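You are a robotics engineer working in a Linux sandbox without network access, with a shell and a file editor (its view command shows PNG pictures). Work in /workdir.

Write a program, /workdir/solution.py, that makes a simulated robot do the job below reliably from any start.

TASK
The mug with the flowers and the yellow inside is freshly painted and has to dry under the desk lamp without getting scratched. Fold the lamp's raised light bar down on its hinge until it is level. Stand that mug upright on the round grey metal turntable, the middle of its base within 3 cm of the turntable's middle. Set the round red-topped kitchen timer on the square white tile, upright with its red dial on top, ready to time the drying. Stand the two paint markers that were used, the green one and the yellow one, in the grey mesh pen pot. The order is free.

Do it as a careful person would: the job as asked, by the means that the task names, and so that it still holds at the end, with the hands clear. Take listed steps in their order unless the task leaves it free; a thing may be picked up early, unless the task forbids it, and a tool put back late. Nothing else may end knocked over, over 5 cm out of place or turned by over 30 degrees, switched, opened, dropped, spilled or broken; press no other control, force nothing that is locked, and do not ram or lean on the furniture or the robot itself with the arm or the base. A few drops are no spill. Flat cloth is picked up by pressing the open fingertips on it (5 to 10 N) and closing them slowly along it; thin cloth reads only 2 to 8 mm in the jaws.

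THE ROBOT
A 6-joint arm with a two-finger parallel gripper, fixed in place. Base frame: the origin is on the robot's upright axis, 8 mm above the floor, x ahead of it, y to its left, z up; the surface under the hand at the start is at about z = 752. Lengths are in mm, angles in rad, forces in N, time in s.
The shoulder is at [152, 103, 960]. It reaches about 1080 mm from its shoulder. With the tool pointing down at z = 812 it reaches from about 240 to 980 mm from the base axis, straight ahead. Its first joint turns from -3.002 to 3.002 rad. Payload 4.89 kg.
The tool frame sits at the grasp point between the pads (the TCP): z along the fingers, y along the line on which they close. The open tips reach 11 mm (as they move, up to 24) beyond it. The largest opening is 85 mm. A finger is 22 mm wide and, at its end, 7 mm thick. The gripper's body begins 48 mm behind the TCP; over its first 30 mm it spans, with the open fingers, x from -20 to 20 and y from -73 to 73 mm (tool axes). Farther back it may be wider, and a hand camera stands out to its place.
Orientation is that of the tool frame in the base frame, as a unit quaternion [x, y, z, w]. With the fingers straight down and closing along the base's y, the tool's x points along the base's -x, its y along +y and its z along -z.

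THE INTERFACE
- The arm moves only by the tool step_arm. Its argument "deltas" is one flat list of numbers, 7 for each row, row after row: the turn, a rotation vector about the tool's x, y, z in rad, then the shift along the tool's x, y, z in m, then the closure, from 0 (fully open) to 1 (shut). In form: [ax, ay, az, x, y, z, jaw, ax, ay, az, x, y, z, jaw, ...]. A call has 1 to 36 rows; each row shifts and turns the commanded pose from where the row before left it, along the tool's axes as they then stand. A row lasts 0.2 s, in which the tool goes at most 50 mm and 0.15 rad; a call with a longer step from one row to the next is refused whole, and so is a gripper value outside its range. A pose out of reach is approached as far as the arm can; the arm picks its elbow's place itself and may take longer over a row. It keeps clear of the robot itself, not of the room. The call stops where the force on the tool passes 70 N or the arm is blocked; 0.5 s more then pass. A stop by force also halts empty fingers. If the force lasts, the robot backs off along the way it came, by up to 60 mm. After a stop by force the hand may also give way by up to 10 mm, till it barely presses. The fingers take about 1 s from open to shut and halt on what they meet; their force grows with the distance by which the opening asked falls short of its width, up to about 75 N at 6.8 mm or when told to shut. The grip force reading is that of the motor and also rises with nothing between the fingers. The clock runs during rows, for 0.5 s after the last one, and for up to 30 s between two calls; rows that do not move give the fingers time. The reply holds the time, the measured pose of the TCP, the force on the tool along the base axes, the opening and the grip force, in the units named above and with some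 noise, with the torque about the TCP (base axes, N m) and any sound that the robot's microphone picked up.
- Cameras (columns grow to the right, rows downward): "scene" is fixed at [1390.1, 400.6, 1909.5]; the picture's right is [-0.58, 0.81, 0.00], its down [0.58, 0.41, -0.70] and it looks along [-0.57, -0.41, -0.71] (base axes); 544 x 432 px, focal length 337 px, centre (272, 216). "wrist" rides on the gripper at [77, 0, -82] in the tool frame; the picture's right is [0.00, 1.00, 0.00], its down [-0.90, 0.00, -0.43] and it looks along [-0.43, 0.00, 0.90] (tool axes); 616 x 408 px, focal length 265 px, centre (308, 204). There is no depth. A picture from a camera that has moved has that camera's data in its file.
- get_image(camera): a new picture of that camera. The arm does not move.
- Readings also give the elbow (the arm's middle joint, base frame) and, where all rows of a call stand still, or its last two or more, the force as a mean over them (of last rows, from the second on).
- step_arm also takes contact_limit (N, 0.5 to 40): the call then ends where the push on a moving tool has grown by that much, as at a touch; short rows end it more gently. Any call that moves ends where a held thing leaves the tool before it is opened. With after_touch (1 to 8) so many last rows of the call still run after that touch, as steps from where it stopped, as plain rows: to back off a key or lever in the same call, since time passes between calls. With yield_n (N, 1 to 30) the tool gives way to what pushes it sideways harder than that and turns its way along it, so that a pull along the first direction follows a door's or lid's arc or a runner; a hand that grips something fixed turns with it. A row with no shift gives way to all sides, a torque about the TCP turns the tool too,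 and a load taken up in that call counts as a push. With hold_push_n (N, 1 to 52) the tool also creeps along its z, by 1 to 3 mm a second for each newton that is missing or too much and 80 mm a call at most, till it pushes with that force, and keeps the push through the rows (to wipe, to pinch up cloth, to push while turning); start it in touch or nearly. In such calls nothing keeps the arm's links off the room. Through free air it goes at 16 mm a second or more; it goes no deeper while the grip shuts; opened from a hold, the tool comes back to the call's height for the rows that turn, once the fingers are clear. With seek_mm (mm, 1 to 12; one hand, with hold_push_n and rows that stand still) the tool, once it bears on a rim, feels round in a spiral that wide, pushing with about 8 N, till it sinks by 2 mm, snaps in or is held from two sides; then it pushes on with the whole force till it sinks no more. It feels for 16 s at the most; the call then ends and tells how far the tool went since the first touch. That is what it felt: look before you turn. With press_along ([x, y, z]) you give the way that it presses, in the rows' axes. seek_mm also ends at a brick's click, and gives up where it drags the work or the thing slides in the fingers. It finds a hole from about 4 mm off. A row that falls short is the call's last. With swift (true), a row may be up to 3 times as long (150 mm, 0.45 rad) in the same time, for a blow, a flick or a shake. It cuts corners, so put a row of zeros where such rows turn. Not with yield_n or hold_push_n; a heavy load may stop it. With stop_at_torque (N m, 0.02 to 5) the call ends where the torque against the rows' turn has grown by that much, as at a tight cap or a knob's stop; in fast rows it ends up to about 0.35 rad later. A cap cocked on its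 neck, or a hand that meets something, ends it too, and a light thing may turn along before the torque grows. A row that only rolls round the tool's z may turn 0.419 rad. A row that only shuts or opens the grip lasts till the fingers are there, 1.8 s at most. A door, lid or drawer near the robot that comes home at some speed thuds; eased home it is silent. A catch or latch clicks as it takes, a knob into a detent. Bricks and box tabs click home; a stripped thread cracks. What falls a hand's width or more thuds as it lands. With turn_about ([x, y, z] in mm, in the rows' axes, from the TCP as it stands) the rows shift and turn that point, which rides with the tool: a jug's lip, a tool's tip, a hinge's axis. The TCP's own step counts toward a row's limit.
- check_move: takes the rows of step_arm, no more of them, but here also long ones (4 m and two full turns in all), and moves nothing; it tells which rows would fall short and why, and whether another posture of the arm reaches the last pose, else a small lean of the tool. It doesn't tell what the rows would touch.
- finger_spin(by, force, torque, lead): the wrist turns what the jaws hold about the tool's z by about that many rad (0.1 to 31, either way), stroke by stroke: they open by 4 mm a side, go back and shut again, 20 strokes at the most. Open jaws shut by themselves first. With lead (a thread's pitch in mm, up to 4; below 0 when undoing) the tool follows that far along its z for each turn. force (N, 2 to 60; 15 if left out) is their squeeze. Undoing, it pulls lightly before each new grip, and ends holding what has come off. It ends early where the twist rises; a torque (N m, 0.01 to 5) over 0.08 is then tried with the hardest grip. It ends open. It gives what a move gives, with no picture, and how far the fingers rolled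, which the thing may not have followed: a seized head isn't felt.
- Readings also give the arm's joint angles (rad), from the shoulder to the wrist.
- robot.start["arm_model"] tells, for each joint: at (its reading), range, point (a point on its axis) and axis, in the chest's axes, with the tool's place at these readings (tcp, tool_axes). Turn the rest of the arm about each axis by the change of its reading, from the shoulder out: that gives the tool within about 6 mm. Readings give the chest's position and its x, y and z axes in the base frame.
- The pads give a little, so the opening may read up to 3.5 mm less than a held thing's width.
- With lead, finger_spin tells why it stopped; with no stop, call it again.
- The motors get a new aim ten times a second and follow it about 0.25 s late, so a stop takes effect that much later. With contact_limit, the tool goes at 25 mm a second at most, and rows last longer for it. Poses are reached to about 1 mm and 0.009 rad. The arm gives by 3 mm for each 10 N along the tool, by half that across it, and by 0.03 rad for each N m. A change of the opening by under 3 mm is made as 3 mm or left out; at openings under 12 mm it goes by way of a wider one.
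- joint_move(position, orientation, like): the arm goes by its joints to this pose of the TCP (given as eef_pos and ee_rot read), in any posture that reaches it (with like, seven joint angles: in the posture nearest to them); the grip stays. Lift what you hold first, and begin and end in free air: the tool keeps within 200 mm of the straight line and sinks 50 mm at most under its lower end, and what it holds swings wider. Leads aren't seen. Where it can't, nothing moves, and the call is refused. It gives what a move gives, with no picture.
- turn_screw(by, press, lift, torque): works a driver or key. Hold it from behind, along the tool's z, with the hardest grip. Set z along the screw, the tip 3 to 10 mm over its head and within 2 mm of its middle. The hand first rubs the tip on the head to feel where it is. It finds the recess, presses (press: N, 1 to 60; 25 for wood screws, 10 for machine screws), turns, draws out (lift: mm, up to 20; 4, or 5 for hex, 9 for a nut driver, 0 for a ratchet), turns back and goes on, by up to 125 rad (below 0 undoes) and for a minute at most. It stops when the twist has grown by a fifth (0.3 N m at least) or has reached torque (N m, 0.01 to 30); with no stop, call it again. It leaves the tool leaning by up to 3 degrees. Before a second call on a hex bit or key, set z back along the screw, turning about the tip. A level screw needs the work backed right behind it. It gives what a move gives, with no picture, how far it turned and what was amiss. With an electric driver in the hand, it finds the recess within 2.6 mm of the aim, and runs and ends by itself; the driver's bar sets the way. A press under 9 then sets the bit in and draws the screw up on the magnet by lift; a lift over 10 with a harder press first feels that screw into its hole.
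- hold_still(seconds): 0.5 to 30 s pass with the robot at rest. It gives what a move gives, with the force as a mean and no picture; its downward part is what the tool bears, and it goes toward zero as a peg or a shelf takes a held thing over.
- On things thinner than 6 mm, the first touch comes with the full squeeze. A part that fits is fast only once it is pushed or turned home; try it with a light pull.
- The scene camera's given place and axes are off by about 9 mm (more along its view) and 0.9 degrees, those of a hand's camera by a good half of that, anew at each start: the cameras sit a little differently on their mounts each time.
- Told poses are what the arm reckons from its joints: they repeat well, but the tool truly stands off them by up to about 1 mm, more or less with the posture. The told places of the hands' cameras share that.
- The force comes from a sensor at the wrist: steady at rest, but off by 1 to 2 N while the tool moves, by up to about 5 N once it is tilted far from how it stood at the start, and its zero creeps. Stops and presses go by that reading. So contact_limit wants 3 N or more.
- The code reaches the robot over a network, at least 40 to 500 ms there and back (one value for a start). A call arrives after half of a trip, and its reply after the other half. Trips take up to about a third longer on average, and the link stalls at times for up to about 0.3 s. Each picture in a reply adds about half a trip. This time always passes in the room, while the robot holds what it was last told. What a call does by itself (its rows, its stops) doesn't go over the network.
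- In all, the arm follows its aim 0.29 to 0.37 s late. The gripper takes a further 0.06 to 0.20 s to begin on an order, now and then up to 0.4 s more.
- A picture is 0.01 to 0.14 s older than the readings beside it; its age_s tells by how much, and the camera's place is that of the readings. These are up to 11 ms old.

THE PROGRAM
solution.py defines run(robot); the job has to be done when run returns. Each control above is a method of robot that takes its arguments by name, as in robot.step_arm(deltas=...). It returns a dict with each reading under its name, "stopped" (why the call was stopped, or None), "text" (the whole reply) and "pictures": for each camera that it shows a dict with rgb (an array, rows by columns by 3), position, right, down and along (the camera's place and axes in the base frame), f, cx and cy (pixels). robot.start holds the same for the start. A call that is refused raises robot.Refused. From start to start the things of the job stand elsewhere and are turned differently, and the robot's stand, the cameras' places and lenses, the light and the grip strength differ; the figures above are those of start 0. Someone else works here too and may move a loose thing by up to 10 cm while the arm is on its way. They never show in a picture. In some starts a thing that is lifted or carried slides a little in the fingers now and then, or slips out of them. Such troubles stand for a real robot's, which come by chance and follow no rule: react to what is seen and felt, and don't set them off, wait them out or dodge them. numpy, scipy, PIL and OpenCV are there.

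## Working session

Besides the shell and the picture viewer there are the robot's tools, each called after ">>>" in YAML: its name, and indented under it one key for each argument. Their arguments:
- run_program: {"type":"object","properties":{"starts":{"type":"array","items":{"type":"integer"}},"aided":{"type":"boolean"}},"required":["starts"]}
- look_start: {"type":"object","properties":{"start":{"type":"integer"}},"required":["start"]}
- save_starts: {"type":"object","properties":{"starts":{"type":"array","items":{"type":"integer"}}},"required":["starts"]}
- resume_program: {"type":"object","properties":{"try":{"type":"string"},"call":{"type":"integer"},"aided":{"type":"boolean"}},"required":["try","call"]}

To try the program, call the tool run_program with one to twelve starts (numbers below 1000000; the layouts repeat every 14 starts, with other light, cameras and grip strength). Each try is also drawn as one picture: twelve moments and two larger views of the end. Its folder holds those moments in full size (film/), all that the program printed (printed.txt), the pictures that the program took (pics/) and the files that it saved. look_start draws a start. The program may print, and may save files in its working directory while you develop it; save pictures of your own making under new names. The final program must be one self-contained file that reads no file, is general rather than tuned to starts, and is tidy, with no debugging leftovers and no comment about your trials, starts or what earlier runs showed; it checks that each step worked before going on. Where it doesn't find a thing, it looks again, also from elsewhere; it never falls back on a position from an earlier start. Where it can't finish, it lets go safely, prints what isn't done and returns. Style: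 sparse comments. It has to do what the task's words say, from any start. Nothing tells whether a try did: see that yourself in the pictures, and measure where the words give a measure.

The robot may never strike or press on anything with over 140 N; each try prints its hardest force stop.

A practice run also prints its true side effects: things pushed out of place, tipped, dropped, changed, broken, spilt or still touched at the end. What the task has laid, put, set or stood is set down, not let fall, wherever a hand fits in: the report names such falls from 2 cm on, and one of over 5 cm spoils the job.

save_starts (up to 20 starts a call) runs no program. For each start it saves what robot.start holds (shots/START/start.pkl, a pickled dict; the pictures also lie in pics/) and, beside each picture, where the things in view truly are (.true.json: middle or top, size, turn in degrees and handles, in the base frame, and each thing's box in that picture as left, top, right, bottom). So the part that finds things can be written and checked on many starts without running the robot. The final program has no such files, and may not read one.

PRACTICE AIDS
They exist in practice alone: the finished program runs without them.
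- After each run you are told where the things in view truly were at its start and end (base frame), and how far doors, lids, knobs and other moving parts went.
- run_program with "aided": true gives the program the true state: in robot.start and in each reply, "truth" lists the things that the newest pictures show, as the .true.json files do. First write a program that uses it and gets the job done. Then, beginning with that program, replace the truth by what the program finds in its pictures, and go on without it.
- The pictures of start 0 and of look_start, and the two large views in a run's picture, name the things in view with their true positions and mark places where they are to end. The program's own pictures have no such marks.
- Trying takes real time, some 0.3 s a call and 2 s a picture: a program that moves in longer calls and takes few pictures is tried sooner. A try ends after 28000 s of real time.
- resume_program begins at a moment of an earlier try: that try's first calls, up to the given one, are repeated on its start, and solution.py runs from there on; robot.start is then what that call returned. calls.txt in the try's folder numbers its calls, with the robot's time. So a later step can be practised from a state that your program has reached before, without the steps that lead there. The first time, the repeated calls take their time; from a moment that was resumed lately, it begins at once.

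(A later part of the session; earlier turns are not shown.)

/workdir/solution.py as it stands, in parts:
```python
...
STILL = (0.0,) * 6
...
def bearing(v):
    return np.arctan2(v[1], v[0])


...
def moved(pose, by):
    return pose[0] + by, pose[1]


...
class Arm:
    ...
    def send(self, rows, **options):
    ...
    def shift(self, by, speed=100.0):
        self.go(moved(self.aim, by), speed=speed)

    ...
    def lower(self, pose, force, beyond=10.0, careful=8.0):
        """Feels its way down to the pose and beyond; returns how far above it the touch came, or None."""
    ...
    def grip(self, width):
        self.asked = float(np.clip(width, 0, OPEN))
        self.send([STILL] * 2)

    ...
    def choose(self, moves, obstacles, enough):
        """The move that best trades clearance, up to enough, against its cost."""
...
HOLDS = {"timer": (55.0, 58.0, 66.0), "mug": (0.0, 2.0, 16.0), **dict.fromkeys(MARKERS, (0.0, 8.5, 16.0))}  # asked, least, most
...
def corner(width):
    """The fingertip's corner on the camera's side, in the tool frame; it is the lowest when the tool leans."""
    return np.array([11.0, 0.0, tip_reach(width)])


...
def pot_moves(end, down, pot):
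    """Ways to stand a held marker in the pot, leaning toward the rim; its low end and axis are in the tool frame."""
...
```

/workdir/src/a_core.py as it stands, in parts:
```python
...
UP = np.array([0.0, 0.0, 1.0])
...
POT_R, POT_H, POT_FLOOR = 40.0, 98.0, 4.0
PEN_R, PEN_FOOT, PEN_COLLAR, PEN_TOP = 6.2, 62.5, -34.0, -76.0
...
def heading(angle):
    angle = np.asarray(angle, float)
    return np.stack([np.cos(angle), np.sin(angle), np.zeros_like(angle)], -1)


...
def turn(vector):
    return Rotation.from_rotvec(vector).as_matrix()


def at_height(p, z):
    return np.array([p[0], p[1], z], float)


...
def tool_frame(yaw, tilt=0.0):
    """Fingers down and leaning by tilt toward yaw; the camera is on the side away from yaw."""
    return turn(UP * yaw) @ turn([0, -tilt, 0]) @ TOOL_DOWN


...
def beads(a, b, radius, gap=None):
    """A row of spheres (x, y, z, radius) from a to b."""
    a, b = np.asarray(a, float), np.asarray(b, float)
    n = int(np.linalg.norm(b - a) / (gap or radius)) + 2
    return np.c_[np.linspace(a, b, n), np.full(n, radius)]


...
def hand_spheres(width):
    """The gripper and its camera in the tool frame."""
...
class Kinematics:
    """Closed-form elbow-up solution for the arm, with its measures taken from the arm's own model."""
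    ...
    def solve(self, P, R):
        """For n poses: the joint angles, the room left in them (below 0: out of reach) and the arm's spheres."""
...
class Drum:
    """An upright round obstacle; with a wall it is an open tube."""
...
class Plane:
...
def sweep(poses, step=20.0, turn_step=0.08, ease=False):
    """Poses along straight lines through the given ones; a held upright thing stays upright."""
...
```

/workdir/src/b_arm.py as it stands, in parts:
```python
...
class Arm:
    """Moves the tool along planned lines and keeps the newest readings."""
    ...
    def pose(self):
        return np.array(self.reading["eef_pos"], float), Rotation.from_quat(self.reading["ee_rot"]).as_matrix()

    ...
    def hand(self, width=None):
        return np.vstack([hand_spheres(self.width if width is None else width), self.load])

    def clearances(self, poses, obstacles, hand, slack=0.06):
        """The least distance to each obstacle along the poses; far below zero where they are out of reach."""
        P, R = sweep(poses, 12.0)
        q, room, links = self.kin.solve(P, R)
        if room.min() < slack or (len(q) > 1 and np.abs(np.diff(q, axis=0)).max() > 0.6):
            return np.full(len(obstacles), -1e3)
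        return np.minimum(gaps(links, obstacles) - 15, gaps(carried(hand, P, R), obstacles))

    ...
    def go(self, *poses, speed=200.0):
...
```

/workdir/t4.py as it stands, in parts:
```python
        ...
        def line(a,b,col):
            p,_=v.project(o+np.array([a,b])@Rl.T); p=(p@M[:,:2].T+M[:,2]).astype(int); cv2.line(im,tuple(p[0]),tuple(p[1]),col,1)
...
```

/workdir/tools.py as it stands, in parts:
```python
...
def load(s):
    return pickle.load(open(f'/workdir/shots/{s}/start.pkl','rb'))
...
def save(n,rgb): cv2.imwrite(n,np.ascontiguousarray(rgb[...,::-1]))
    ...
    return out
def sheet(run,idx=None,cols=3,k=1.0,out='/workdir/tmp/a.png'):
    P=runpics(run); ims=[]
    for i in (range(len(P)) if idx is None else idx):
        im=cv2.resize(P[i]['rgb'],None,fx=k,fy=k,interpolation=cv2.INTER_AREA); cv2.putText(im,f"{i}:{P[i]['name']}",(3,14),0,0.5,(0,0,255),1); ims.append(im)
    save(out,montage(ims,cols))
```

```bash
cd /workdir; sed -n 13,95p runs/015_start0/printed.txt | cut -c1-170; grep -c gripped runs/015_start0/printed.txt; grep Trouble runs/015_start0/printed.txt | cut -c1-90 | sort | uniq -c
```

```text
lamp [ 733.32 -427.03  751.43] [44.5  59.92]
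  review timer [-0.26  1.63 -0.   -0.  ] 0.97 1.0
  move timer 0.0 85.0 [ 660.37 -300.28  781.8 ] [-24.45   0.     0.  ] 33.85
  review timer [ 0.41 -0.64 -0.    0.  ] 1.08 0.96
  gripped timer 61.7 56.4 86.3
  review tile [ 0.28  0.11 -0.    0.  ] 1.12 1.0
  move tile 0.0 85.0 [742.97  37.47 788.2 ] [ 2.9  -0.4  -0.32] 27.95
  review tile [ 0.3  -0.15  0.    0.  ] 1.12 1.0
  put touch 0.2 61.7 [0.2, 0.3, 0.4]
  review timer [ 0.32  0.35 -0.2  -0.48] 1.07 1.0
  review tile None 0.56 0.93
  still_there tile 1.0 0.33
stands_on timer 0.56
  review mug [-0.53  0.33  0.   -0.09] 1.0 0.92
  move mug 0.13 36.0 [890.58 420.66 856.05] [ 17.28   0.   -31.51] 11.14
  review mug [ 1.18 -0.5  -0.    0.09] 1.1 0.9
  gripped mug 6.7 75.0 133.5
  review turntable None 0.64 0.9
  still_there turntable 0.96 1.05
  move turntable 0.0 30.0 [890.16 178.33 918.3 ] [  8.96   0.31 -31.49] 90.0
  review turntable [ 1.08  0.19  0.   -0.  ] 0.74 0.97
  put touch 2.2 6.5 [-0.3, -1.9, -2.3]
  review mug [ 0.35  2.56 -2.12  0.05] 0.99 0.98
  review turntable None 0.39 1.0
  still_there turntable 0.98 0.78
stands_on mug 3.09
  review green marker [ 0.7 -0.1 -0.   0. ] 1.15 1.0
  move green marker 0.0 34.0 [524.98  99.79 776.8 ] [-45.45  -0.   -35.52] 31.18
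  review green marker [ 0.4  -1.13 -0.   -0.  ] 1.15 1.0
  touch 0.3
  gripped green marker 12.7 74.8 182.9
  review pot [-0.83 -0.03  0.   -0.  ] 1.14 0.69
Trouble: there is no room for the hand.
  review green marker [ 0.68  0.45 -0.3  -0.01] 1.16 1.0
  move green marker 0.0 34.0 [526.61 100.18 776.8 ] [-45.93   0.   -35.52] 31.18
  review green marker [ 0.35 -1.14 -0.   -0.  ] 1.14 1.0
  touch 0.4
  gripped green marker 12.7 75.0 228.0
  review pot [0.81 0.55 0.   0.  ] 1.16 0.6
Trouble: there is no room for the hand.
  review green marker [ 0.09 -0.14 -0.4  -0.  ] 1.16 1.0
  move green marker 0.0 34.0 [526.75  99.38 776.8 ] [-46.09   0.   -35.52] 31.18
  review green marker [ 0.76 -1.06 -0.   -0.  ] 1.13 1.0
  touch 0.3
  gripped green marker 12.7 74.9 273.4
  review pot [-0.86 -0.62 -0.   -0.  ] 1.15 0.74
Trouble: there is no room for the hand.
  review green marker [ 0.68  0.1  -0.3   0.  ] 1.16 1.0
  move green marker 0.0 34.0 [526.89  99.14 776.8 ] [-45.95  -0.   -35.52] 31.18
  review green marker [ 0.1  -0.83 -0.   -0.  ] 1.14 1.0
  touch 0.3
  gripped green marker 12.7 75.1 318.7
  review pot [ 0.14  0.36  0.   -0.  ] 1.15 0.69
Trouble: there is no room for the hand.
  review green marker [ 0.87  0.44 -0.3  -0.  ] 1.16 1.0
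  move green marker 0.0 34.0 [528.84  99.27 776.8 ] [-46.21  -0.   -35.52] 31.18
  review green marker [ 0.68 -1.04 -0.   -0.  ] 1.13 1.0
  touch 0.5
  gripped green marker 12.7 74.8 363.6
  review pot [ 0.55  0.12 -0.    0.  ] 1.15 0.69
Trouble: there is no room for the hand.
  MOVED green marker [ 19.08 -19.75  -0.5    3.14] 0.9 0.94
  review yellow marker [ 0.32 -0.24 -0.    0.  ] 1.12 1.0
  move yellow marker 0.0 34.0 [610.52 183.69 776.8 ] [-45.45  -0.   -35.52] 31.18
  MOVED green marker [-19.09  18.81  -0.    -3.14] 1.08 0.73
  review yellow marker [ 0.07 -0.58 -0.   -0.  ] 1.09 1.0
  move yellow marker 0.0 34.0 [610.62 183.15 776.8 ] [-45.58   0.   -35.52] 31.18
  review yellow marker [ 0.1  -0.02  0.    0.  ] 1.08 0.97
  touch 0.2
  gripped yellow marker 12.7 74.6 413.6
  review pot [-0.72 -0.29  0.   -0.  ] 1.17 0.8
Trouble: there is no room for the hand.
  MOVED green marker [ 18.83 -18.68   0.     3.14] 0.9 0.94
  review yellow marker [-0.15  0.91 -0.2   0.  ] 1.12 1.0
  move yellow marker 0.0 34.0 [609.85 184.03 776.8 ] [-45.48   0.   -35.52] 31.18
  MOVED green marker [-18.9   18.83  -0.    -3.15] 1.05 0.73
  review yellow marker [ 0.34 -0.71 -0.   -0.  ] 1.08 1.0
  move yellow marker 0.0 34.0 [610.19 183.33 776.8 ] [-45.49  -0.   -35.52] 31.18
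  review yellow marker [ 0.11 -0.09  0.    0.  ] 1.07 0.97
  touch 0.4
  gripped yellow marker 12.7 75.2 465.4
  review pot [ 2.62  0.52 -0.    0.  ] 1.13 0.69
Trouble: there is no room for the hand.
19
      3 Trouble: the arm fell short of its aim.
      1 Trouble: the arm was stopped (stopped in row 15: the held thing left the tool; the command
      1 Trouble: the arm was stopped (stopped in row 9: the held thing left the tool; the commande
     10 Trouble: the lamp's bar is not where it was.
     15 Trouble: there is no room for the hand.
```

View /workdir/runs/015_start0/film.png

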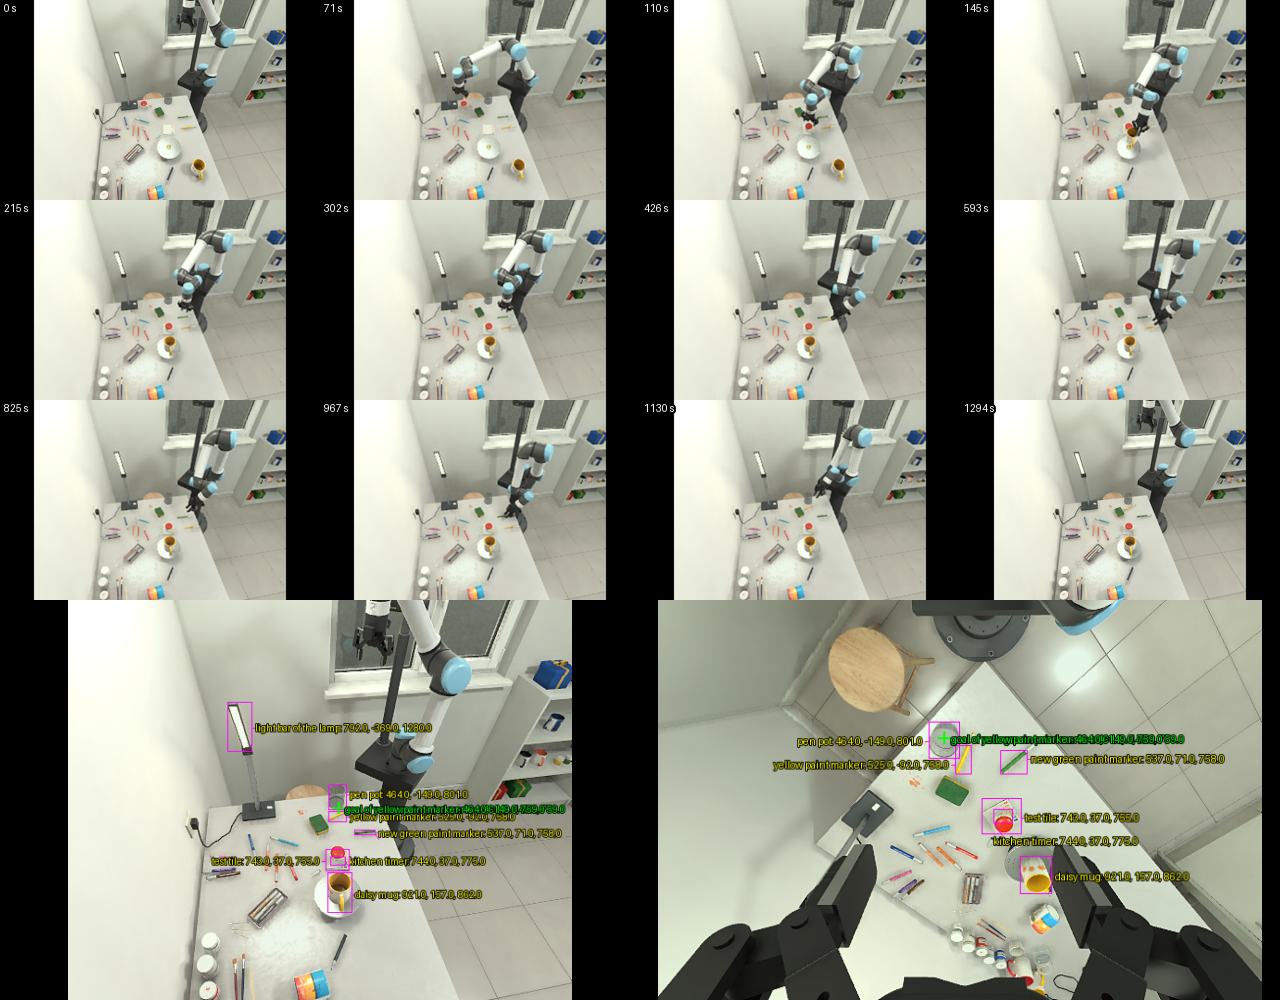

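```bash
cd /workdir; cat > t8.py <<'E'
from dev import *
class FakeRobot:
    def __init__(s,n): s.start=load(n)
arm=Arm(FakeRobot(0)); zt=752.
place=np.array([542,82,zt,-0.785]); pot=np.array([464,-149,zt,0.])
body = beads([PEN_TOP + PEN_R, 0, PEN_R], [PEN_FOOT - PEN_R, 0, PEN_R], PEN_R)
for along,tilt in itertools.product((-6,-20,-27,-48,-60),(0.5,0.62,0.72)):
    R=tool_frame(place[3],tilt); p=place[:3]+heading(place[3])*along-R@corner(34)+UP*2.2
    load_=np.c_[(body[:, :3] @ turn(UP * place[3]).T + place[:3] - p) @ R, body[:, 3]]
    al=heading(place[3]); end=(place[:3]+UP*PEN_R+al*PEN_FOOT-p)@R; down=al@R
    O=[Drum(pot[:3]+UP*POT_H,POT_R,3)]
    out=[]
    for m in pot_moves(end,down,pot):
        out.append([arm.clearances([m.ready,m.above,m.pose],O,hand_spheres(m.width))[0],arm.clearances([m.ready,m.above,m.pose],O,load_)[0],arm.clearances([m.pose,m.leave],O,hand_spheres(m.width))[0]])
    out=np.array(out); print(along,tilt,out.max(0).round(1),(out.min(1)>-100).sum(), np.round(m.pose[1]@down,2))
E
python3 t8.py
cat > src/x_exp7.py <<'E'

def run(robot):
    arm=Arm(robot)
    def rows(poses):
        P,R=sweep([arm.aim,*poses],150,0.5)
        return [float(x) for i in range(len(P)-1) for x in (*Rotation.from_matrix(R[i].T@R[i+1]).as_rotvec(),*(R[i].T@(P[i+1]-P[i])/1000),0.6)]
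    arm.go((np.array([520,0,1100.]),tool_frame(0)))
    R=tool_frame(np.radians(-22.7),0.72); p=np.array([463,-66,776.])
    r=robot.check_move(deltas=rows([(p+UP*170,R),(p,R)])); print({k:v for k,v in r.items() if k!='pictures'})
    p=np.array([563,-66,776.])
    r=robot.check_move(deltas=rows([(p+UP*170,R),(p,R)])); print({k:v for k,v in r.items() if k!='pictures'})
    rng=np.random.default_rng(0); L=[]
    while len(L)<500:
        p=np.array([rng.uniform(280,620),rng.uniform(-300,350),rng.uniform(775,1000)]); R=tool_frame(rng.uniform(-3.1,3.1),rng.uniform(-0.9,0.75))
        q,room,sp=arm.kin.solve(p[None],R[None])
        c=p-arm.kin.tool*R[:,2]
        if room[0]<-0.15 or np.hypot(*c[:2])>480: continue
        try: r=robot.check_move(deltas=rows([(at_height(p,1100),R),(p,R)]))
        except robot.Refused as e: print(e); continue
        L.append((p,R,q[0],room[0],r['text'],arm.clearances([arm.pose,(at_height(p,1100),R),(p,R)],[Plane(0*UP,UP)],arm.hand(),-0.2)[0]))
    import pickle; pickle.dump(L,open('probe.pkl','wb'))
E
cp solution.py tmp/solution_v1.py; cat src/a_core.py src/b_arm.py src/x_exp7.py > solution.py
```

```text
-6 0.5 [-6.9  6.5 -7.6] 58 [-0.13  0.08 -0.99]
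-6 0.62 [-8.1  6.5 -8.1] 61 [-0.13  0.08 -0.99]
-6 0.72 [-7.8  6.5 -7.8] 62 [-0.13  0.08 -0.99]
-20 0.5 [-7.3  6.5 -7.3] 59 [-0.13  0.08 -0.99]
-20 0.62 [-3.5  6.5 -3.5] 61 [-0.13  0.08 -0.99]
-20 0.72 [-0.3  6.5 -0.3] 62 [-0.13  0.08 -0.99]
-27 0.5 [-2.5  6.5 -2.5] 59 [-0.13  0.08 -0.99]
-27 0.62 [2.1 6.5 2.1] 61 [-0.13  0.08 -0.99]
-27 0.72 [4.8 6.5 4.8] 62 [-0.13  0.08 -0.99]
-48 0.5 [9.1 6.5 9.1] 59 [-0.13  0.08 -0.99]
-48 0.62 [10.3  6.5 10.3] 62 [-0.13  0.08 -0.99]
-48 0.72 [11.2  6.5 11.2] 63 [-0.13  0.08 -0.99]
-60 0.5 [14.7  6.5 14.7] 59 [-0.13  0.08 -0.99]
-60 0.62 [16.7  6.5 16.7] 62 [-0.13  0.08 -0.99]
-60 0.72 [18.3  6.5 18.3] 63 [-0.13  0.08 -0.99]
```

>>> run_program:
  starts: [0]
  aided: true

```text
start 0: the program ran to its end; ended at 55 s after 503 calls; force stops 0; side effects: none; picture: runs/016_start0/film.png
truly, at the start (base frame, mm): light bar of the lamp middle [792.0, -369.0, 1280.0], turned to 60.0 degrees (shut 0.0, open 60.0); daisy mug middle [924.0, 400.0, 800.0], turned -135.0 degrees; middle of the banding wheel top [904.0, 141.0, 814.0], turned -135.0 degrees; kitchen timer middle [660.0, -301.0, 769.0], turned -103.0 degrees; test tile middle [743.0, 37.0, 755.0], turned 32.0 degrees; new green paint marker middle [542.0, 82.0, 758.0], turned -135.0 degrees; pen pot middle [464.0, -149.0, 801.0], turned 88.0 degrees; yellow paint marker middle [627.0, 166.0, 758.0], turned -135.0 degrees
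truly, at the end (base frame, mm): light bar of the lamp middle [792.0, -369.0, 1280.0], turned to 60.0 degrees (shut 0.0, open 60.0); daisy mug middle [924.0, 400.0, 800.0], turned -135.0 degrees; middle of the banding wheel top [904.0, 141.0, 814.0], turned -135.0 degrees; kitchen timer middle [660.0, -301.0, 769.0], turned -103.0 degrees; test tile middle [743.0, 37.0, 755.0], turned 32.0 degrees; new green paint marker middle [542.0, 82.0, 758.0], turned -135.0 degrees; pen pot middle [464.0, -149.0, 801.0], turned 88.0 degrees; yellow paint marker middle [627.0, 166.0, 758.0], turned -135.0 degrees; cap of the green marker middle [504.0, 120.0, 758.0], turned -135.0 degrees; sponge middle [640.0, -133.0, 768.0]; cap of the yellow marker middle [589.0, 205.0, 758.0], turned -135.0 degrees; dial middle [660.0, -301.0, 800.0], turned to 0.0 degrees (shut 0.0, open 355.0)
truly, parts that move: light bar of the lamp turns from 0 (shut) to 60 (open) degrees: 60 at the start, 60 to 60 on the way, 60 at the end; dial turns from 0 (shut) to 355 (open) degrees: 0 at the start, 0 to 0 on the way, 0 at the end
0, 'tilt': 90, 'foot_top_z': [752.0, 764.0]}, {'name': 'sponge', 'centre': [640.0, -133.0, 768.0], 'corners': [[643.0, -186.0, 755.0], [689.0, -109.0, 755.0], [637.0, -79.0, 755.0], [592.0, -156.0, 781.0]], 'top_z': 784.0}, {'name': 'cap of the yellow marker', 'centre': [589.0, 205.0, 758.0], 'size': [13.0, 12.0, 40.0], 'yaw': -135.0, 'tilt': 90, 'foot_top_z': [752.0, 764.0]}, {'name': 'dial', 'centre': [660.0, -301.0, 800.0], 'moves': 'turns', 'axis': [0.0, 0.0, -1.0], 'pivot': [660.0, -301.0, 791.0], 'now': 0.0, 'shut_open': [0.0, 355.0]}]}
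{'stopped': None, 'text': 'every row is in reach', 'every row is in reach': '', 'truth': [{'name': 'light bar of the lamp', 'centre': [792.0, -369.0, 1280.0], 'handles': [[819.0, -343.0, 1345.0]], 'moves': 'turns', 'axis': [0.7, -0.71, 0.0], 'pivot': [733.0, -427.0, 1137.0], 'now': 60.0, 'shut_open': [0.0, 60.0]}, {'name': 'daisy mug', 'centre': [924.0, 400.0, 800.0], 'size': [124.0, 82.0, 96.0], 'yaw': -135.0, 'tilt': 0, 'foot_top_z': [752.0, 848.0]}, {'name': 'middle of the banding wheel', 'top': [904.0, 141.0, 814.0], 'size': [120.0, 120.0], 'yaw': -135.0}, {'name': 'kitchen timer', 'centre': [660.0, -301.0, 769.0], 'size': [62.0, 62.0, 34.0], 'yaw': -103.0, 'tilt': 0, 'foot_top_z': [752.0, 786.0]}, {'name': 'test tile', 'centre': [743.0, 37.0, 755.0], 'size': [100.0, 100.0, 6.0], 'yaw': 32.0, 'tilt': 0, 'foot_top_z': [752.0, 758.0]}, {'name': 'new green paint marker', 'centre': [542.0, 82.0, 758.0], 'size': [13.0, 12.0, 124.0], 'yaw': -135.0, 'tilt': 90, 'foot_top_z': [752.0, 764.0]}, {'name': 'pen pot', 'centre': [464.0, -149.0, 801.0], 'size': [80.0, 80.0, 98.0], 'yaw': 88.0, 'tilt': 0, 'foot_top_z': [752.0, 850.0]}, {'name': 'yellow paint marker', 'centre': [627.0, 166.0, 758.0], 'size': [13.0, 12.0, 124.0], 'yaw': -135.0, 'tilt': 90, 'foot_top_z': [752.0, 764.0]}, {'name': 'cap of the green marker', 'centre': [504.0, 120.0, 758.0], 'size': [13.0, 12.0, 40.0], 'yaw': -135.0, 'tilt': 90, 'foot_top_z': [752.0, 764.0]}, {'name': 'sponge', 'centre': [640.0, -133.0, 768.0], 'corners': [[643.0, -186.0, 755.0], [689.0, -109.0, 755.0], [637.0, -79.0, 755.0], [592.0, -156.0, 781.0]], 'top_z': 784.0}, {'name': 'cap of the yellow marker', 'centre': [589.0, 205.0, 758.0], 'size': [13.0, 12.0, 40.0], 'yaw': -135.0, 'tilt': 90, 'foot_top_z': [752.0, 764.0]}, {'name': 'dial', 'centre':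 [660.0, -301.0, 800.0], 'moves': 'turns', 'axis': [0.0, 0.0, -1.0], 'pivot': [660.0, -301.0, 791.0], 'now': 0.0, 'shut_open': [0.0, 355.0]}]}
```

```bash
cd /workdir; head -c 600 runs/016_start0/printed.txt; echo; cp runs/016_start0/probe.pkl data/; python3 - <<'E'
from dev import *
import re,collections
L=pickle.load(open('data/probe.pkl','rb')); k=Kinematics(load(0))
C=collections.Counter(re.sub(r'[-\d.]+','#',l[4])[:230] for l in L)
for t,n in C.most_common(6): print(n,t)
im=np.full((900,1400,3),255,np.uint8)
for p,R,q,room,text,cl in L:
    if cl<-100: continue
    ok=text.startswith('every'); _,_,sp=k.solve(p[None],R[None]); c=p-k.tool*R[:,2]
    col=(0,160,0) if ok else ((255,0,0) if room>0.06 else (255,170,0))
    kn=sp[0,15,:3]; inner=sp[0,11,:3]
    cv2.circle(im,(int(inner[0]*1.3),int(450-inner[1]*1.0)),3,col,-1)
    cv2.circle(im,(700+int((q[2]-1.8)*500),int(800-(inner[2]-750)*1.5)),3,col,-1)
for x in range(0,600,100): cv2.putText(im,str(x),(int(x*1.3),890),0,0.4,(0,0,0)); cv2.line(im,(int(x*1.3),0),(int(x*1.3),880),(220,220,220))
for x in np.arange(1.8,3.1,0.2): cv2.putText(im,f'{x:.1f}',(700+int((x-1.8)*500),890),0,0.4,(0,0,0))
save('tmp/a.png',im)
for p,R,q,room,text,cl in L:
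    if cl>-100 and room>0.06 and not text.startswith('every'):
        _,_,sp=k.solve(p[None],R[None]); print(p.round(),q.round(2),sp[0,11,:3].round(),(p-k.tool*R[:,2]).round(),text[:110])
E
```

```text
{'stopped': None, 'text': "would fall short: row 3, 4 (row 3: the arm would meet the robot's body; short by 35.0 mm and 0.0 rad; no clear posture reaches the last pose from here; it does with the tool turned by [-0.175, 0.07, -0.175] rad about the base axes)", 'would fall short': "row 3, 4 (row 3: the arm would meet the robot's body; short by 35.0 mm and 0.0 rad; no clear posture reaches the last pose from here; it does with the tool turned by [-0.175, 0.07, -0.175] rad about the base axes)", 'truth': [{'name': 'light bar of the lamp', 'centre': [792.0, -369.0, 1280.0], 'handles': [[819.0, -34
453 every row is in reach
18 would fall short: row # (row #: the arm would meet the robot's body; short by # mm and # rad; no clear posture reaches the last pose from here; it does with the tool turned by [#, #, #] rad about the base axes)
7 would fall short: row #, #, # (row #: joint # at its end (# is at the shoulder); short by # mm and # rad; another posture of the arm reaches the last pose)
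7 would fall short: row # (row #: the arm would meet the robot's body; short by # mm and # rad; another posture of the arm reaches the last pose)
3 would fall short: row #, #, # (row #: the arm would meet the robot's body; short by # mm and # rad; another posture of the arm reaches the last pose)
2 would fall short: row #, # (row #: joint # at its end (# is at the shoulder); short by # mm and # rad; another posture of the arm reaches the last pose)
[356. 291. 951.] [ 0.79 -0.04  2.42  2.74  2.19  1.  ] [ 232.  184. 1101.] [ 208.  340. 1136.] would fall short: row 3 (row 3: the arm would meet the robot's body; short by 38.0 mm and 0.087 rad; another p
[ 295. -108.  797.] [-0.84 -0.12  2.8   2.74  1.7  -2.01] [ 147.  -87. 1031.] [ 308.  -77. 1037.] would fall short: row 6 (row 6: the arm would meet the robot's body; short by 17.0 mm and 0.0 rad; no clear po
[ 400. -138.  880.] [-0.91 -0.21  2.79  3.06  1.37  2.78] [ 139.  -90. 1044.] [ 294.  -81. 1090.] would fall short: row 10 (row 10: the arm would meet the robot's body; short by 6.0 mm and 0.0 rad; no clear p
[313. -98. 784.] [-1.   -0.09  2.79  2.66  1.46  1.17] [ 136. -106. 1029.] [ 297. -121. 1024.] would fall short: row 8 (row 8: the arm would meet the robot's body; short by 7.0 mm and 0.0 rad; no clear pos
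[330. 280. 833.] [ 0.57  0.11  2.61  3.05  1.76 -2.64] [ 230.  119. 1025.] [ 241.  277. 1058.] would fall short: row 7, 8 (row 7: the arm would meet the robot's body; short by 8.0 mm and 0.07 rad; another 
[342. -96. 867.] [-0.61 -0.3   2.79  2.84  1.79 -2.61] [ 156.  -58. 1054.] [ 305.   -7. 1089.] would fall short: row 7 (row 7: the arm would meet the robot's body; short by 7.0 mm and 0.0 rad; no clear pos
[300. 244. 951.] [ 0.62 -0.37  2.52  2.44  1.88 -2.35] [ 199.  107. 1143.] [ 203.  266. 1172.] would fall short: row 6, 7 (row 6: the arm would meet the robot's body; short by 29.0 mm and 0.262 rad; anothe
[334. -38. 858.] [-1.28 -0.47  2.72  1.82  1.06  0.81] [  98. -105. 1092.] [ 246. -156. 1050.] would fall short: row 7 (row 7: the arm would meet the robot's body; short by 83.0 mm and 0.0 rad; another pos
[308. 211. 817.] [ 0.77  0.26  2.65  3.05  2.26 -1.79] [199. 143. 989.] [ 182.  303. 1003.] would fall short: row 6, 7, 8 (row 6: the arm would meet the robot's body; short by 39.0 mm and 0.349 rad; ano
[339.  57. 838.] [0.29 0.17 2.79 3.19 2.29 1.23] [196.  48. 993.] [ 253.  198. 1016.] would fall short: row 5 (row 5: the arm would meet the robot's body; short by 7.0 mm and 0.0 rad; no clear pos
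[307. 269. 844.] [0.68 0.04 2.54 2.74 1.91 1.12] [ 232.  148. 1054.] [ 228.  309. 1069.] would fall short: row 3, 4, 5 (row 3: the arm would meet the robot's body; short by 30.0 mm and 0.052 rad; ano
```

```bash
cd /workdir; cat > src/x_exp8.py <<'E'

def run(robot):
    arm=Arm(robot); T={t['name']:t for t in robot.start['truth']}; zt=T['test tile']['foot_top_z'][0]
    def tr(n):
        for t in arm.reading.get('truth',[]): T[t['name']]=t
        return T[n]
    def place(n):
        t=tr(n); c=np.array(t['centre']); h=np.radians(t['yaw']+(180 if 'mug' in n else 90))
        return np.r_[at_height(c-21*heading(h)*('mug' in n),zt),h]
    O=[Plane(UP*(zt-30),UP)]
    for n,key,gr,N in (('daisy mug','mug',mug_grasps,12),('kitchen timer','timer',timer_grasps,10),('yellow paint marker','yellow marker',marker_grasps,10)):
        arm.go((at_height(arm.pose[0],zt+300),arm.pose[1]))
        for k in range(N):
            pl=place(n)
            if abs(tr(n)['tilt']-90*('marker' in n))>10: print('TIPPED',tr(n)); break
            m=arm.choose([m for m in gr(pl)][12*0:],O,10)
            if 'marker' in n: m=list(gr(pl))[12]
            arm.grip(m.width)
            if k==0: arm.go((at_height(m.ready[0],zt+300),m.ready[1]))
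            arm.go(m.ready); arm.go(moved(m.pose,UP*2.5*('marker' in n)),speed=60); arm.grip(HOLDS[key][0])
            rel=lambda: (np.array(tr(n)['centre'])-arm.pose[0])@arm.pose[1]
            r0=rel(); out=[]; t0=arm.reading['t']; g=arm.pose
            try:
                away=-heading(bearing(pl))*80
                for by in (UP*90,UP*90+away,UP*90,UP*30):
                    arm.go(moved(g,by),speed=70); d=arm.pose[1]@(rel()-r0); out.append(f"{d.round().astype(int).tolist()} {tr(n)['tilt']} w{arm.width}")
                arm.lower(g,4.0)
            except Trouble as e:
                out.append(f"SLIP t={arm.reading['t']-t0:.1f} h={arm.pose[0][2]-g[0][2]:.0f} {str(e)[20:45]} {arm.reading.get('sound','')}"); arm.send([STILL]*3); out.append(str({a:tr(n)[a] for a in('centre','tilt')}))
            print(key,k,' | '.join(out)); arm.grip(m.width); arm.shift(UP*60)
E
cat src/[a-w]_*.py src/x_exp8.py > solution.py
```

```text
(no output)
```

>>> run_program:
  starts: [0]
  aided: true

```text
start 0: the program ran to its end; ended at 523 s after 251 calls; force stops 0; side effects: mug daisies tipped; mug daisies was dropped, not set down; daisy mug was let fall 8 cm into its place; picture: runs/017_start0/film.png
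truly, at the start (base frame, mm): light bar of the lamp middle [792.0, -369.0, 1280.0], turned to 60.0 degrees (shut 0.0, open 60.0); daisy mug middle [924.0, 400.0, 800.0], turned -135.0 degrees; middle of the banding wheel top [904.0, 141.0, 814.0], turned -135.0 degrees; kitchen timer middle [660.0, -301.0, 769.0], turned -103.0 degrees; test tile middle [743.0, 37.0, 755.0], turned 32.0 degrees; new green paint marker middle [542.0, 82.0, 758.0], turned -135.0 degrees; pen pot middle [464.0, -149.0, 801.0], turned 88.0 degrees; yellow paint marker middle [627.0, 166.0, 758.0], turned -135.0 degrees
truly, at the end (base frame, mm): light bar of the lamp middle [792.0, -369.0, 1280.0], turned to 60.0 degrees (shut 0.0, open 60.0); daisy mug middle [893.0, 498.0, 784.0], turned -160.0 degrees; middle of the banding wheel top [904.0, 141.0, 814.0], turned -135.0 degrees; kitchen timer middle [662.0, -301.0, 769.0], turned -105.0 degrees; test tile middle [743.0, 37.0, 755.0], turned 32.0 degrees; new green paint marker middle [542.0, 82.0, 758.0], turned -135.0 degrees; pen pot middle [464.0, -149.0, 801.0], turned 88.0 degrees; yellow paint marker middle [615.0, 179.0, 758.0], turned -134.0 degrees; cap of the yellow marker middle [576.0, 217.0, 758.0], turned -134.0 degrees; cap of the green marker middle [504.0, 120.0, 758.0], turned -135.0 degrees; wheel head middle [904.0, 141.0, 808.0], turned to -0.0 degrees (shut 0.0, open 360.0); banding wheel middle [904.0, 141.0, 772.0], turned -135.0 degrees; cap of the black marker middle [852.0, 3.0, 758.0], turned -109.0 degrees; sponge middle [640.0, -133.0, 768.0]
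truly, parts that move: light bar of the lamp turns from 0 (shut) to 60 (open) degrees: 60 at the start, 60 to 60 on the way, 60 at the end; dial turns from 0 (shut) to 355 (open) degrees: 0 at the start, 0 to 0.8 on the way, 0.6 at the end; wheel head turns from 0 (shut) to 360 (open) degrees: -0 at the start, -0 to -0 on the way, -0 at the end; lamp switch turns from -10 (shut) to 10 (open) degrees: 10 at the start, 10 to 10 on the way, 10 at the end
mug 0 SLIP t=2.7 h=90 (stopped in row 10: the h  | {'centre': [893.0, 498.0, 784.0], 'tilt': 90}
TIPPED {'name': 'daisy mug', 'centre': [893.0, 498.0, 784.0], 'size': [124.0, 82.0, 96.0], 'yaw': -160.0, 'tilt': 90, 'foot_top_z': [720.0, 848.0]}
timer 0 [0, 0, 0] 0 w61.7 | [1, 1, 0] 0 w61.7 | [1, 0, 0] 0 w61.7 | [0, 0, 0] 0 w61.7
timer 1 [0, 0, 1] 0 w61.7 | [0, 0, 0] 0 w61.7 | [0, 0, 0] 0 w61.7 | [0, 0, 0] 0 w61.7
timer 2 [0, 0, 0] 0 w61.7 | [0, 0, 0] 0 w61.7 | [1, 0, 0] 0 w61.7 | [0, -1, 0] 0 w61.7
timer 3 [0, -1, 1] 0 w61.7 | [0, 0, 0] 0 w61.7 | [0, 0, 0] 0 w61.7 | [0, 0, 1] 0 w61.7
timer 4 [0, 0, 1] 0 w61.7 | [0, 0, 0] 0 w61.7 | [1, 0, 0] 0 w61.7 | [0, 1, 0] 0 w61.7
timer 5 [0, 0, 0] 0 w61.7 | [0, 0, 0] 0 w61.7 | [1, -1, 0] 0 w61.7 | [1, 0, 0] 0 w61.7
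timer 6 [0, 0, 0] 0 w61.2 | [0, 0, 0] 0 w61.2 | [-1, -1, 1] 0 w61.2 | [0, 0, 1] 0 w61.2
timer 7 [0, 0, 0] 0 w61.2 | [0, 0, 0] 0 w61.2 | [0, 0, 1] 0 w61.2 | [0, 0, 0] 0 w61.2
timer 8 [-1, 1, 1] 0 w61.2 | [-1, 1, 0] 0 w61.2 | [-1, 0, 0] 0 w61.2 | [-1, 0, 0] 0 w61.2
timer 9 [-1, 0, 0] 0 w61.2 | [-1, 0, 1] 0 w61.2 | [0, 0, -6] 0 w61.2 | [0, 0, -6] 0 w61.2
yellow marker 0 [0, 0, 1] 90 w12.7 | [-1, 0, 1] 90 w12.7 | [0, 0, 1] 90 w12.7 | [0, -1, 1] 90 w12.7
yellow marker 1 [-1, 0, 1] 90 w12.7 | [0, 0, 0] 90 w12.7 | [0, 0, 0] 90 w12.7 | [0, 1, 0] 90 w12.7
yellow marker 2 [0, 0, 0] 90 w12.7 | [0, 0, 0] 90 w12.7 | [0, 0, 1] 90 w12.7 | [0, 0, 1] 90 w12.7
yellow marker 3 [-1, 0, 0] 90 w12.7 | [-1, 1, 0] 90 w12.7 | [0, 0, 0] 90 w12.7 | [0, 0, 1] 90 w12.7
yellow marker 4 [0, 0, 1] 90 w12.7 | [0, 0, 1] 90 w12.7 | [0, 0, 0] 90 w12.7 | [0, -1, 1] 90 w12.7
yellow marker 5 [-1, 0, 0] 90 w12.7 | [0, 0, 1] 90 w12.7 | [0, 0, 0] 90 w12.7 | [0, 0, 1] 90 w12.7
yellow marker 6 [0, 0, 0] 90 w12.7 | [1, 0, 1] 90 w12.7 | [1, 0, 0] 90 w12.7 | [0, 0, 0] 90 w12.7
yellow marker 7 [-1, 0, 0] 90 w12.7 | [-1, 0, 0] 90 w12.7 | [-1, 1, 0] 90 w12.7 | [0, 1, 0] 90 w12.7
yellow marker 8 [0, 0, 0] 90 w12.7 | [0, 0, 0] 90 w12.7 | [0, 0, 0] 90 w12.7 | [1, -1, 1] 90 w12.7
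yellow marker 9 SLIP t=2.1 h=80 (stopped in row 8: the he  | {'centre': [615.0, 179.0, 758.0], 'tilt': 90}
```

```bash
cd /workdir; head -22 runs/017_start0/printed.txt
```

```text
mug 0 SLIP t=2.7 h=90 (stopped in row 10: the h  | {'centre': [893.0, 498.0, 784.0], 'tilt': 90}
TIPPED {'name': 'daisy mug', 'centre': [893.0, 498.0, 784.0], 'size': [124.0, 82.0, 96.0], 'yaw': -160.0, 'tilt': 90, 'foot_top_z': [720.0, 848.0]}
timer 0 [0, 0, 0] 0 w61.7 | [1, 1, 0] 0 w61.7 | [1, 0, 0] 0 w61.7 | [0, 0, 0] 0 w61.7
timer 1 [0, 0, 1] 0 w61.7 | [0, 0, 0] 0 w61.7 | [0, 0, 0] 0 w61.7 | [0, 0, 0] 0 w61.7
timer 2 [0, 0, 0] 0 w61.7 | [0, 0, 0] 0 w61.7 | [1, 0, 0] 0 w61.7 | [0, -1, 0] 0 w61.7
timer 3 [0, -1, 1] 0 w61.7 | [0, 0, 0] 0 w61.7 | [0, 0, 0] 0 w61.7 | [0, 0, 1] 0 w61.7
timer 4 [0, 0, 1] 0 w61.7 | [0, 0, 0] 0 w61.7 | [1, 0, 0] 0 w61.7 | [0, 1, 0] 0 w61.7
timer 5 [0, 0, 0] 0 w61.7 | [0, 0, 0] 0 w61.7 | [1, -1, 0] 0 w61.7 | [1, 0, 0] 0 w61.7
timer 6 [0, 0, 0] 0 w61.2 | [0, 0, 0] 0 w61.2 | [-1, -1, 1] 0 w61.2 | [0, 0, 1] 0 w61.2
timer 7 [0, 0, 0] 0 w61.2 | [0, 0, 0] 0 w61.2 | [0, 0, 1] 0 w61.2 | [0, 0, 0] 0 w61.2
timer 8 [-1, 1, 1] 0 w61.2 | [-1, 1, 0] 0 w61.2 | [-1, 0, 0] 0 w61.2 | [-1, 0, 0] 0 w61.2
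timer 9 [-1, 0, 0] 0 w61.2 | [-1, 0, 1] 0 w61.2 | [0, 0, -6] 0 w61.2 | [0, 0, -6] 0 w61.2
yellow marker 0 [0, 0, 1] 90 w12.7 | [-1, 0, 1] 90 w12.7 | [0, 0, 1] 90 w12.7 | [0, -1, 1] 90 w12.7
yellow marker 1 [-1, 0, 1] 90 w12.7 | [0, 0, 0] 90 w12.7 | [0, 0, 0] 90 w12.7 | [0, 1, 0] 90 w12.7
yellow marker 2 [0, 0, 0] 90 w12.7 | [0, 0, 0] 90 w12.7 | [0, 0, 1] 90 w12.7 | [0, 0, 1] 90 w12.7
yellow marker 3 [-1, 0, 0] 90 w12.7 | [-1, 1, 0] 90 w12.7 | [0, 0, 0] 90 w12.7 | [0, 0, 1] 90 w12.7
yellow marker 4 [0, 0, 1] 90 w12.7 | [0, 0, 1] 90 w12.7 | [0, 0, 0] 90 w12.7 | [0, -1, 1] 90 w12.7
yellow marker 5 [-1, 0, 0] 90 w12.7 | [0, 0, 1] 90 w12.7 | [0, 0, 0] 90 w12.7 | [0, 0, 1] 90 w12.7
yellow marker 6 [0, 0, 0] 90 w12.7 | [1, 0, 1] 90 w12.7 | [1, 0, 0] 90 w12.7 | [0, 0, 0] 90 w12.7
yellow marker 7 [-1, 0, 0] 90 w12.7 | [-1, 0, 0] 90 w12.7 | [-1, 1, 0] 90 w12.7 | [0, 1, 0] 90 w12.7
yellow marker 8 [0, 0, 0] 90 w12.7 | [0, 0, 0] 90 w12.7 | [0, 0, 0] 90 w12.7 | [1, -1, 1] 90 w12.7
yellow marker 9 SLIP t=2.1 h=80 (stopped in row 8: the he  | {'centre': [615.0, 179.0, 758.0], 'tilt': 90}
```

```bash
cd /workdir; head -12 runs/017_start0/calls.txt | cut -c1-250; cat > src/x_exp9.py <<'E'

def run(robot):
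    arm=Arm(robot); T={t['name']:t for t in robot.start['truth']}; zt=T['test tile']['foot_top_z'][0]
    def tr(n):
        for t in arm.reading.get('truth',[]): T[t['name']]=t
        return T[n]
    def place(n):
        t=tr(n); c=np.array(t['centre']); h=np.radians(t['yaw']+(180 if 'mug' in n else 90))
        return np.r_[at_height(c-21*heading(h)*('mug' in n),zt),h]
    O=[Plane(UP*(zt-30),UP)]
    for n,key,gr,N in (('daisy mug','mug',mug_grasps,25),):
        arm.go((at_height(arm.pose[0],zt+300),arm.pose[1]))
        for k in range(N):
            pl=place(n)
            if abs(tr(n)['tilt']-90*('marker' in n))>10: print('TIPPED',tr(n)); break
            m=arm.choose([m for m in gr(pl)][12*0:],O,10)
            arm.grip(m.width)
            if k==0: arm.go((at_height(m.ready[0],zt+300),m.ready[1]))
            arm.go(m.ready); arm.go(m.pose,speed=90); arm.grip(HOLDS[key][0])
            rel=lambda: (np.array(tr(n)['centre'])-arm.pose[0])@arm.pose[1]
            r0=rel(); out=[]; t0=arm.reading['t']; g=arm.pose; ev=False
            try:
                away=-heading(bearing(pl))*60
                for by in (UP*30,UP*30+away,UP*30):
                    arm.go(moved(g,by),speed=70); d=(arm.pose[1]@(rel()-r0))@turn(UP*bearing(pl)); out.append(f"{d.round().astype(int).tolist()} {tr(n)['tilt']} w{arm.width}"); ev|=np.linalg.norm(d)>4
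                arm.lower(g,4.0)
            except Trouble as e:
                ev=True; out.append(f"SLIP t={arm.reading['t']-t0:.1f} h={arm.pose[0][2]-g[0][2]:.0f} {str(e)[20:45]} w{arm.width} f{arm.reading['grasp_force']} {arm.reading.get('sound','')}"); arm.send([STILL]*3); out.append(str(((place(n)-pl).round(2),tr(n)['tilt'])))
            if ev or k==0: print(key,k,' | '.join(out))
            arm.grip(m.width); arm.shift(UP*40)
E
cat src/[a-w]_*.py src/x_exp9.py > solution.py
```

```text
1 3.5 s step_arm
2 5.5 s step_arm
3 10.6 s step_arm
4 12.8 s step_arm
5 15.3 s step_arm
6 17.3 s step_arm
7 20.0 s step_arm
8 21.3 s step_arm
9 23.1 s step_arm
10 25.0 s step_arm
11 26.4 s step_arm
12 28.4 s step_arm
```

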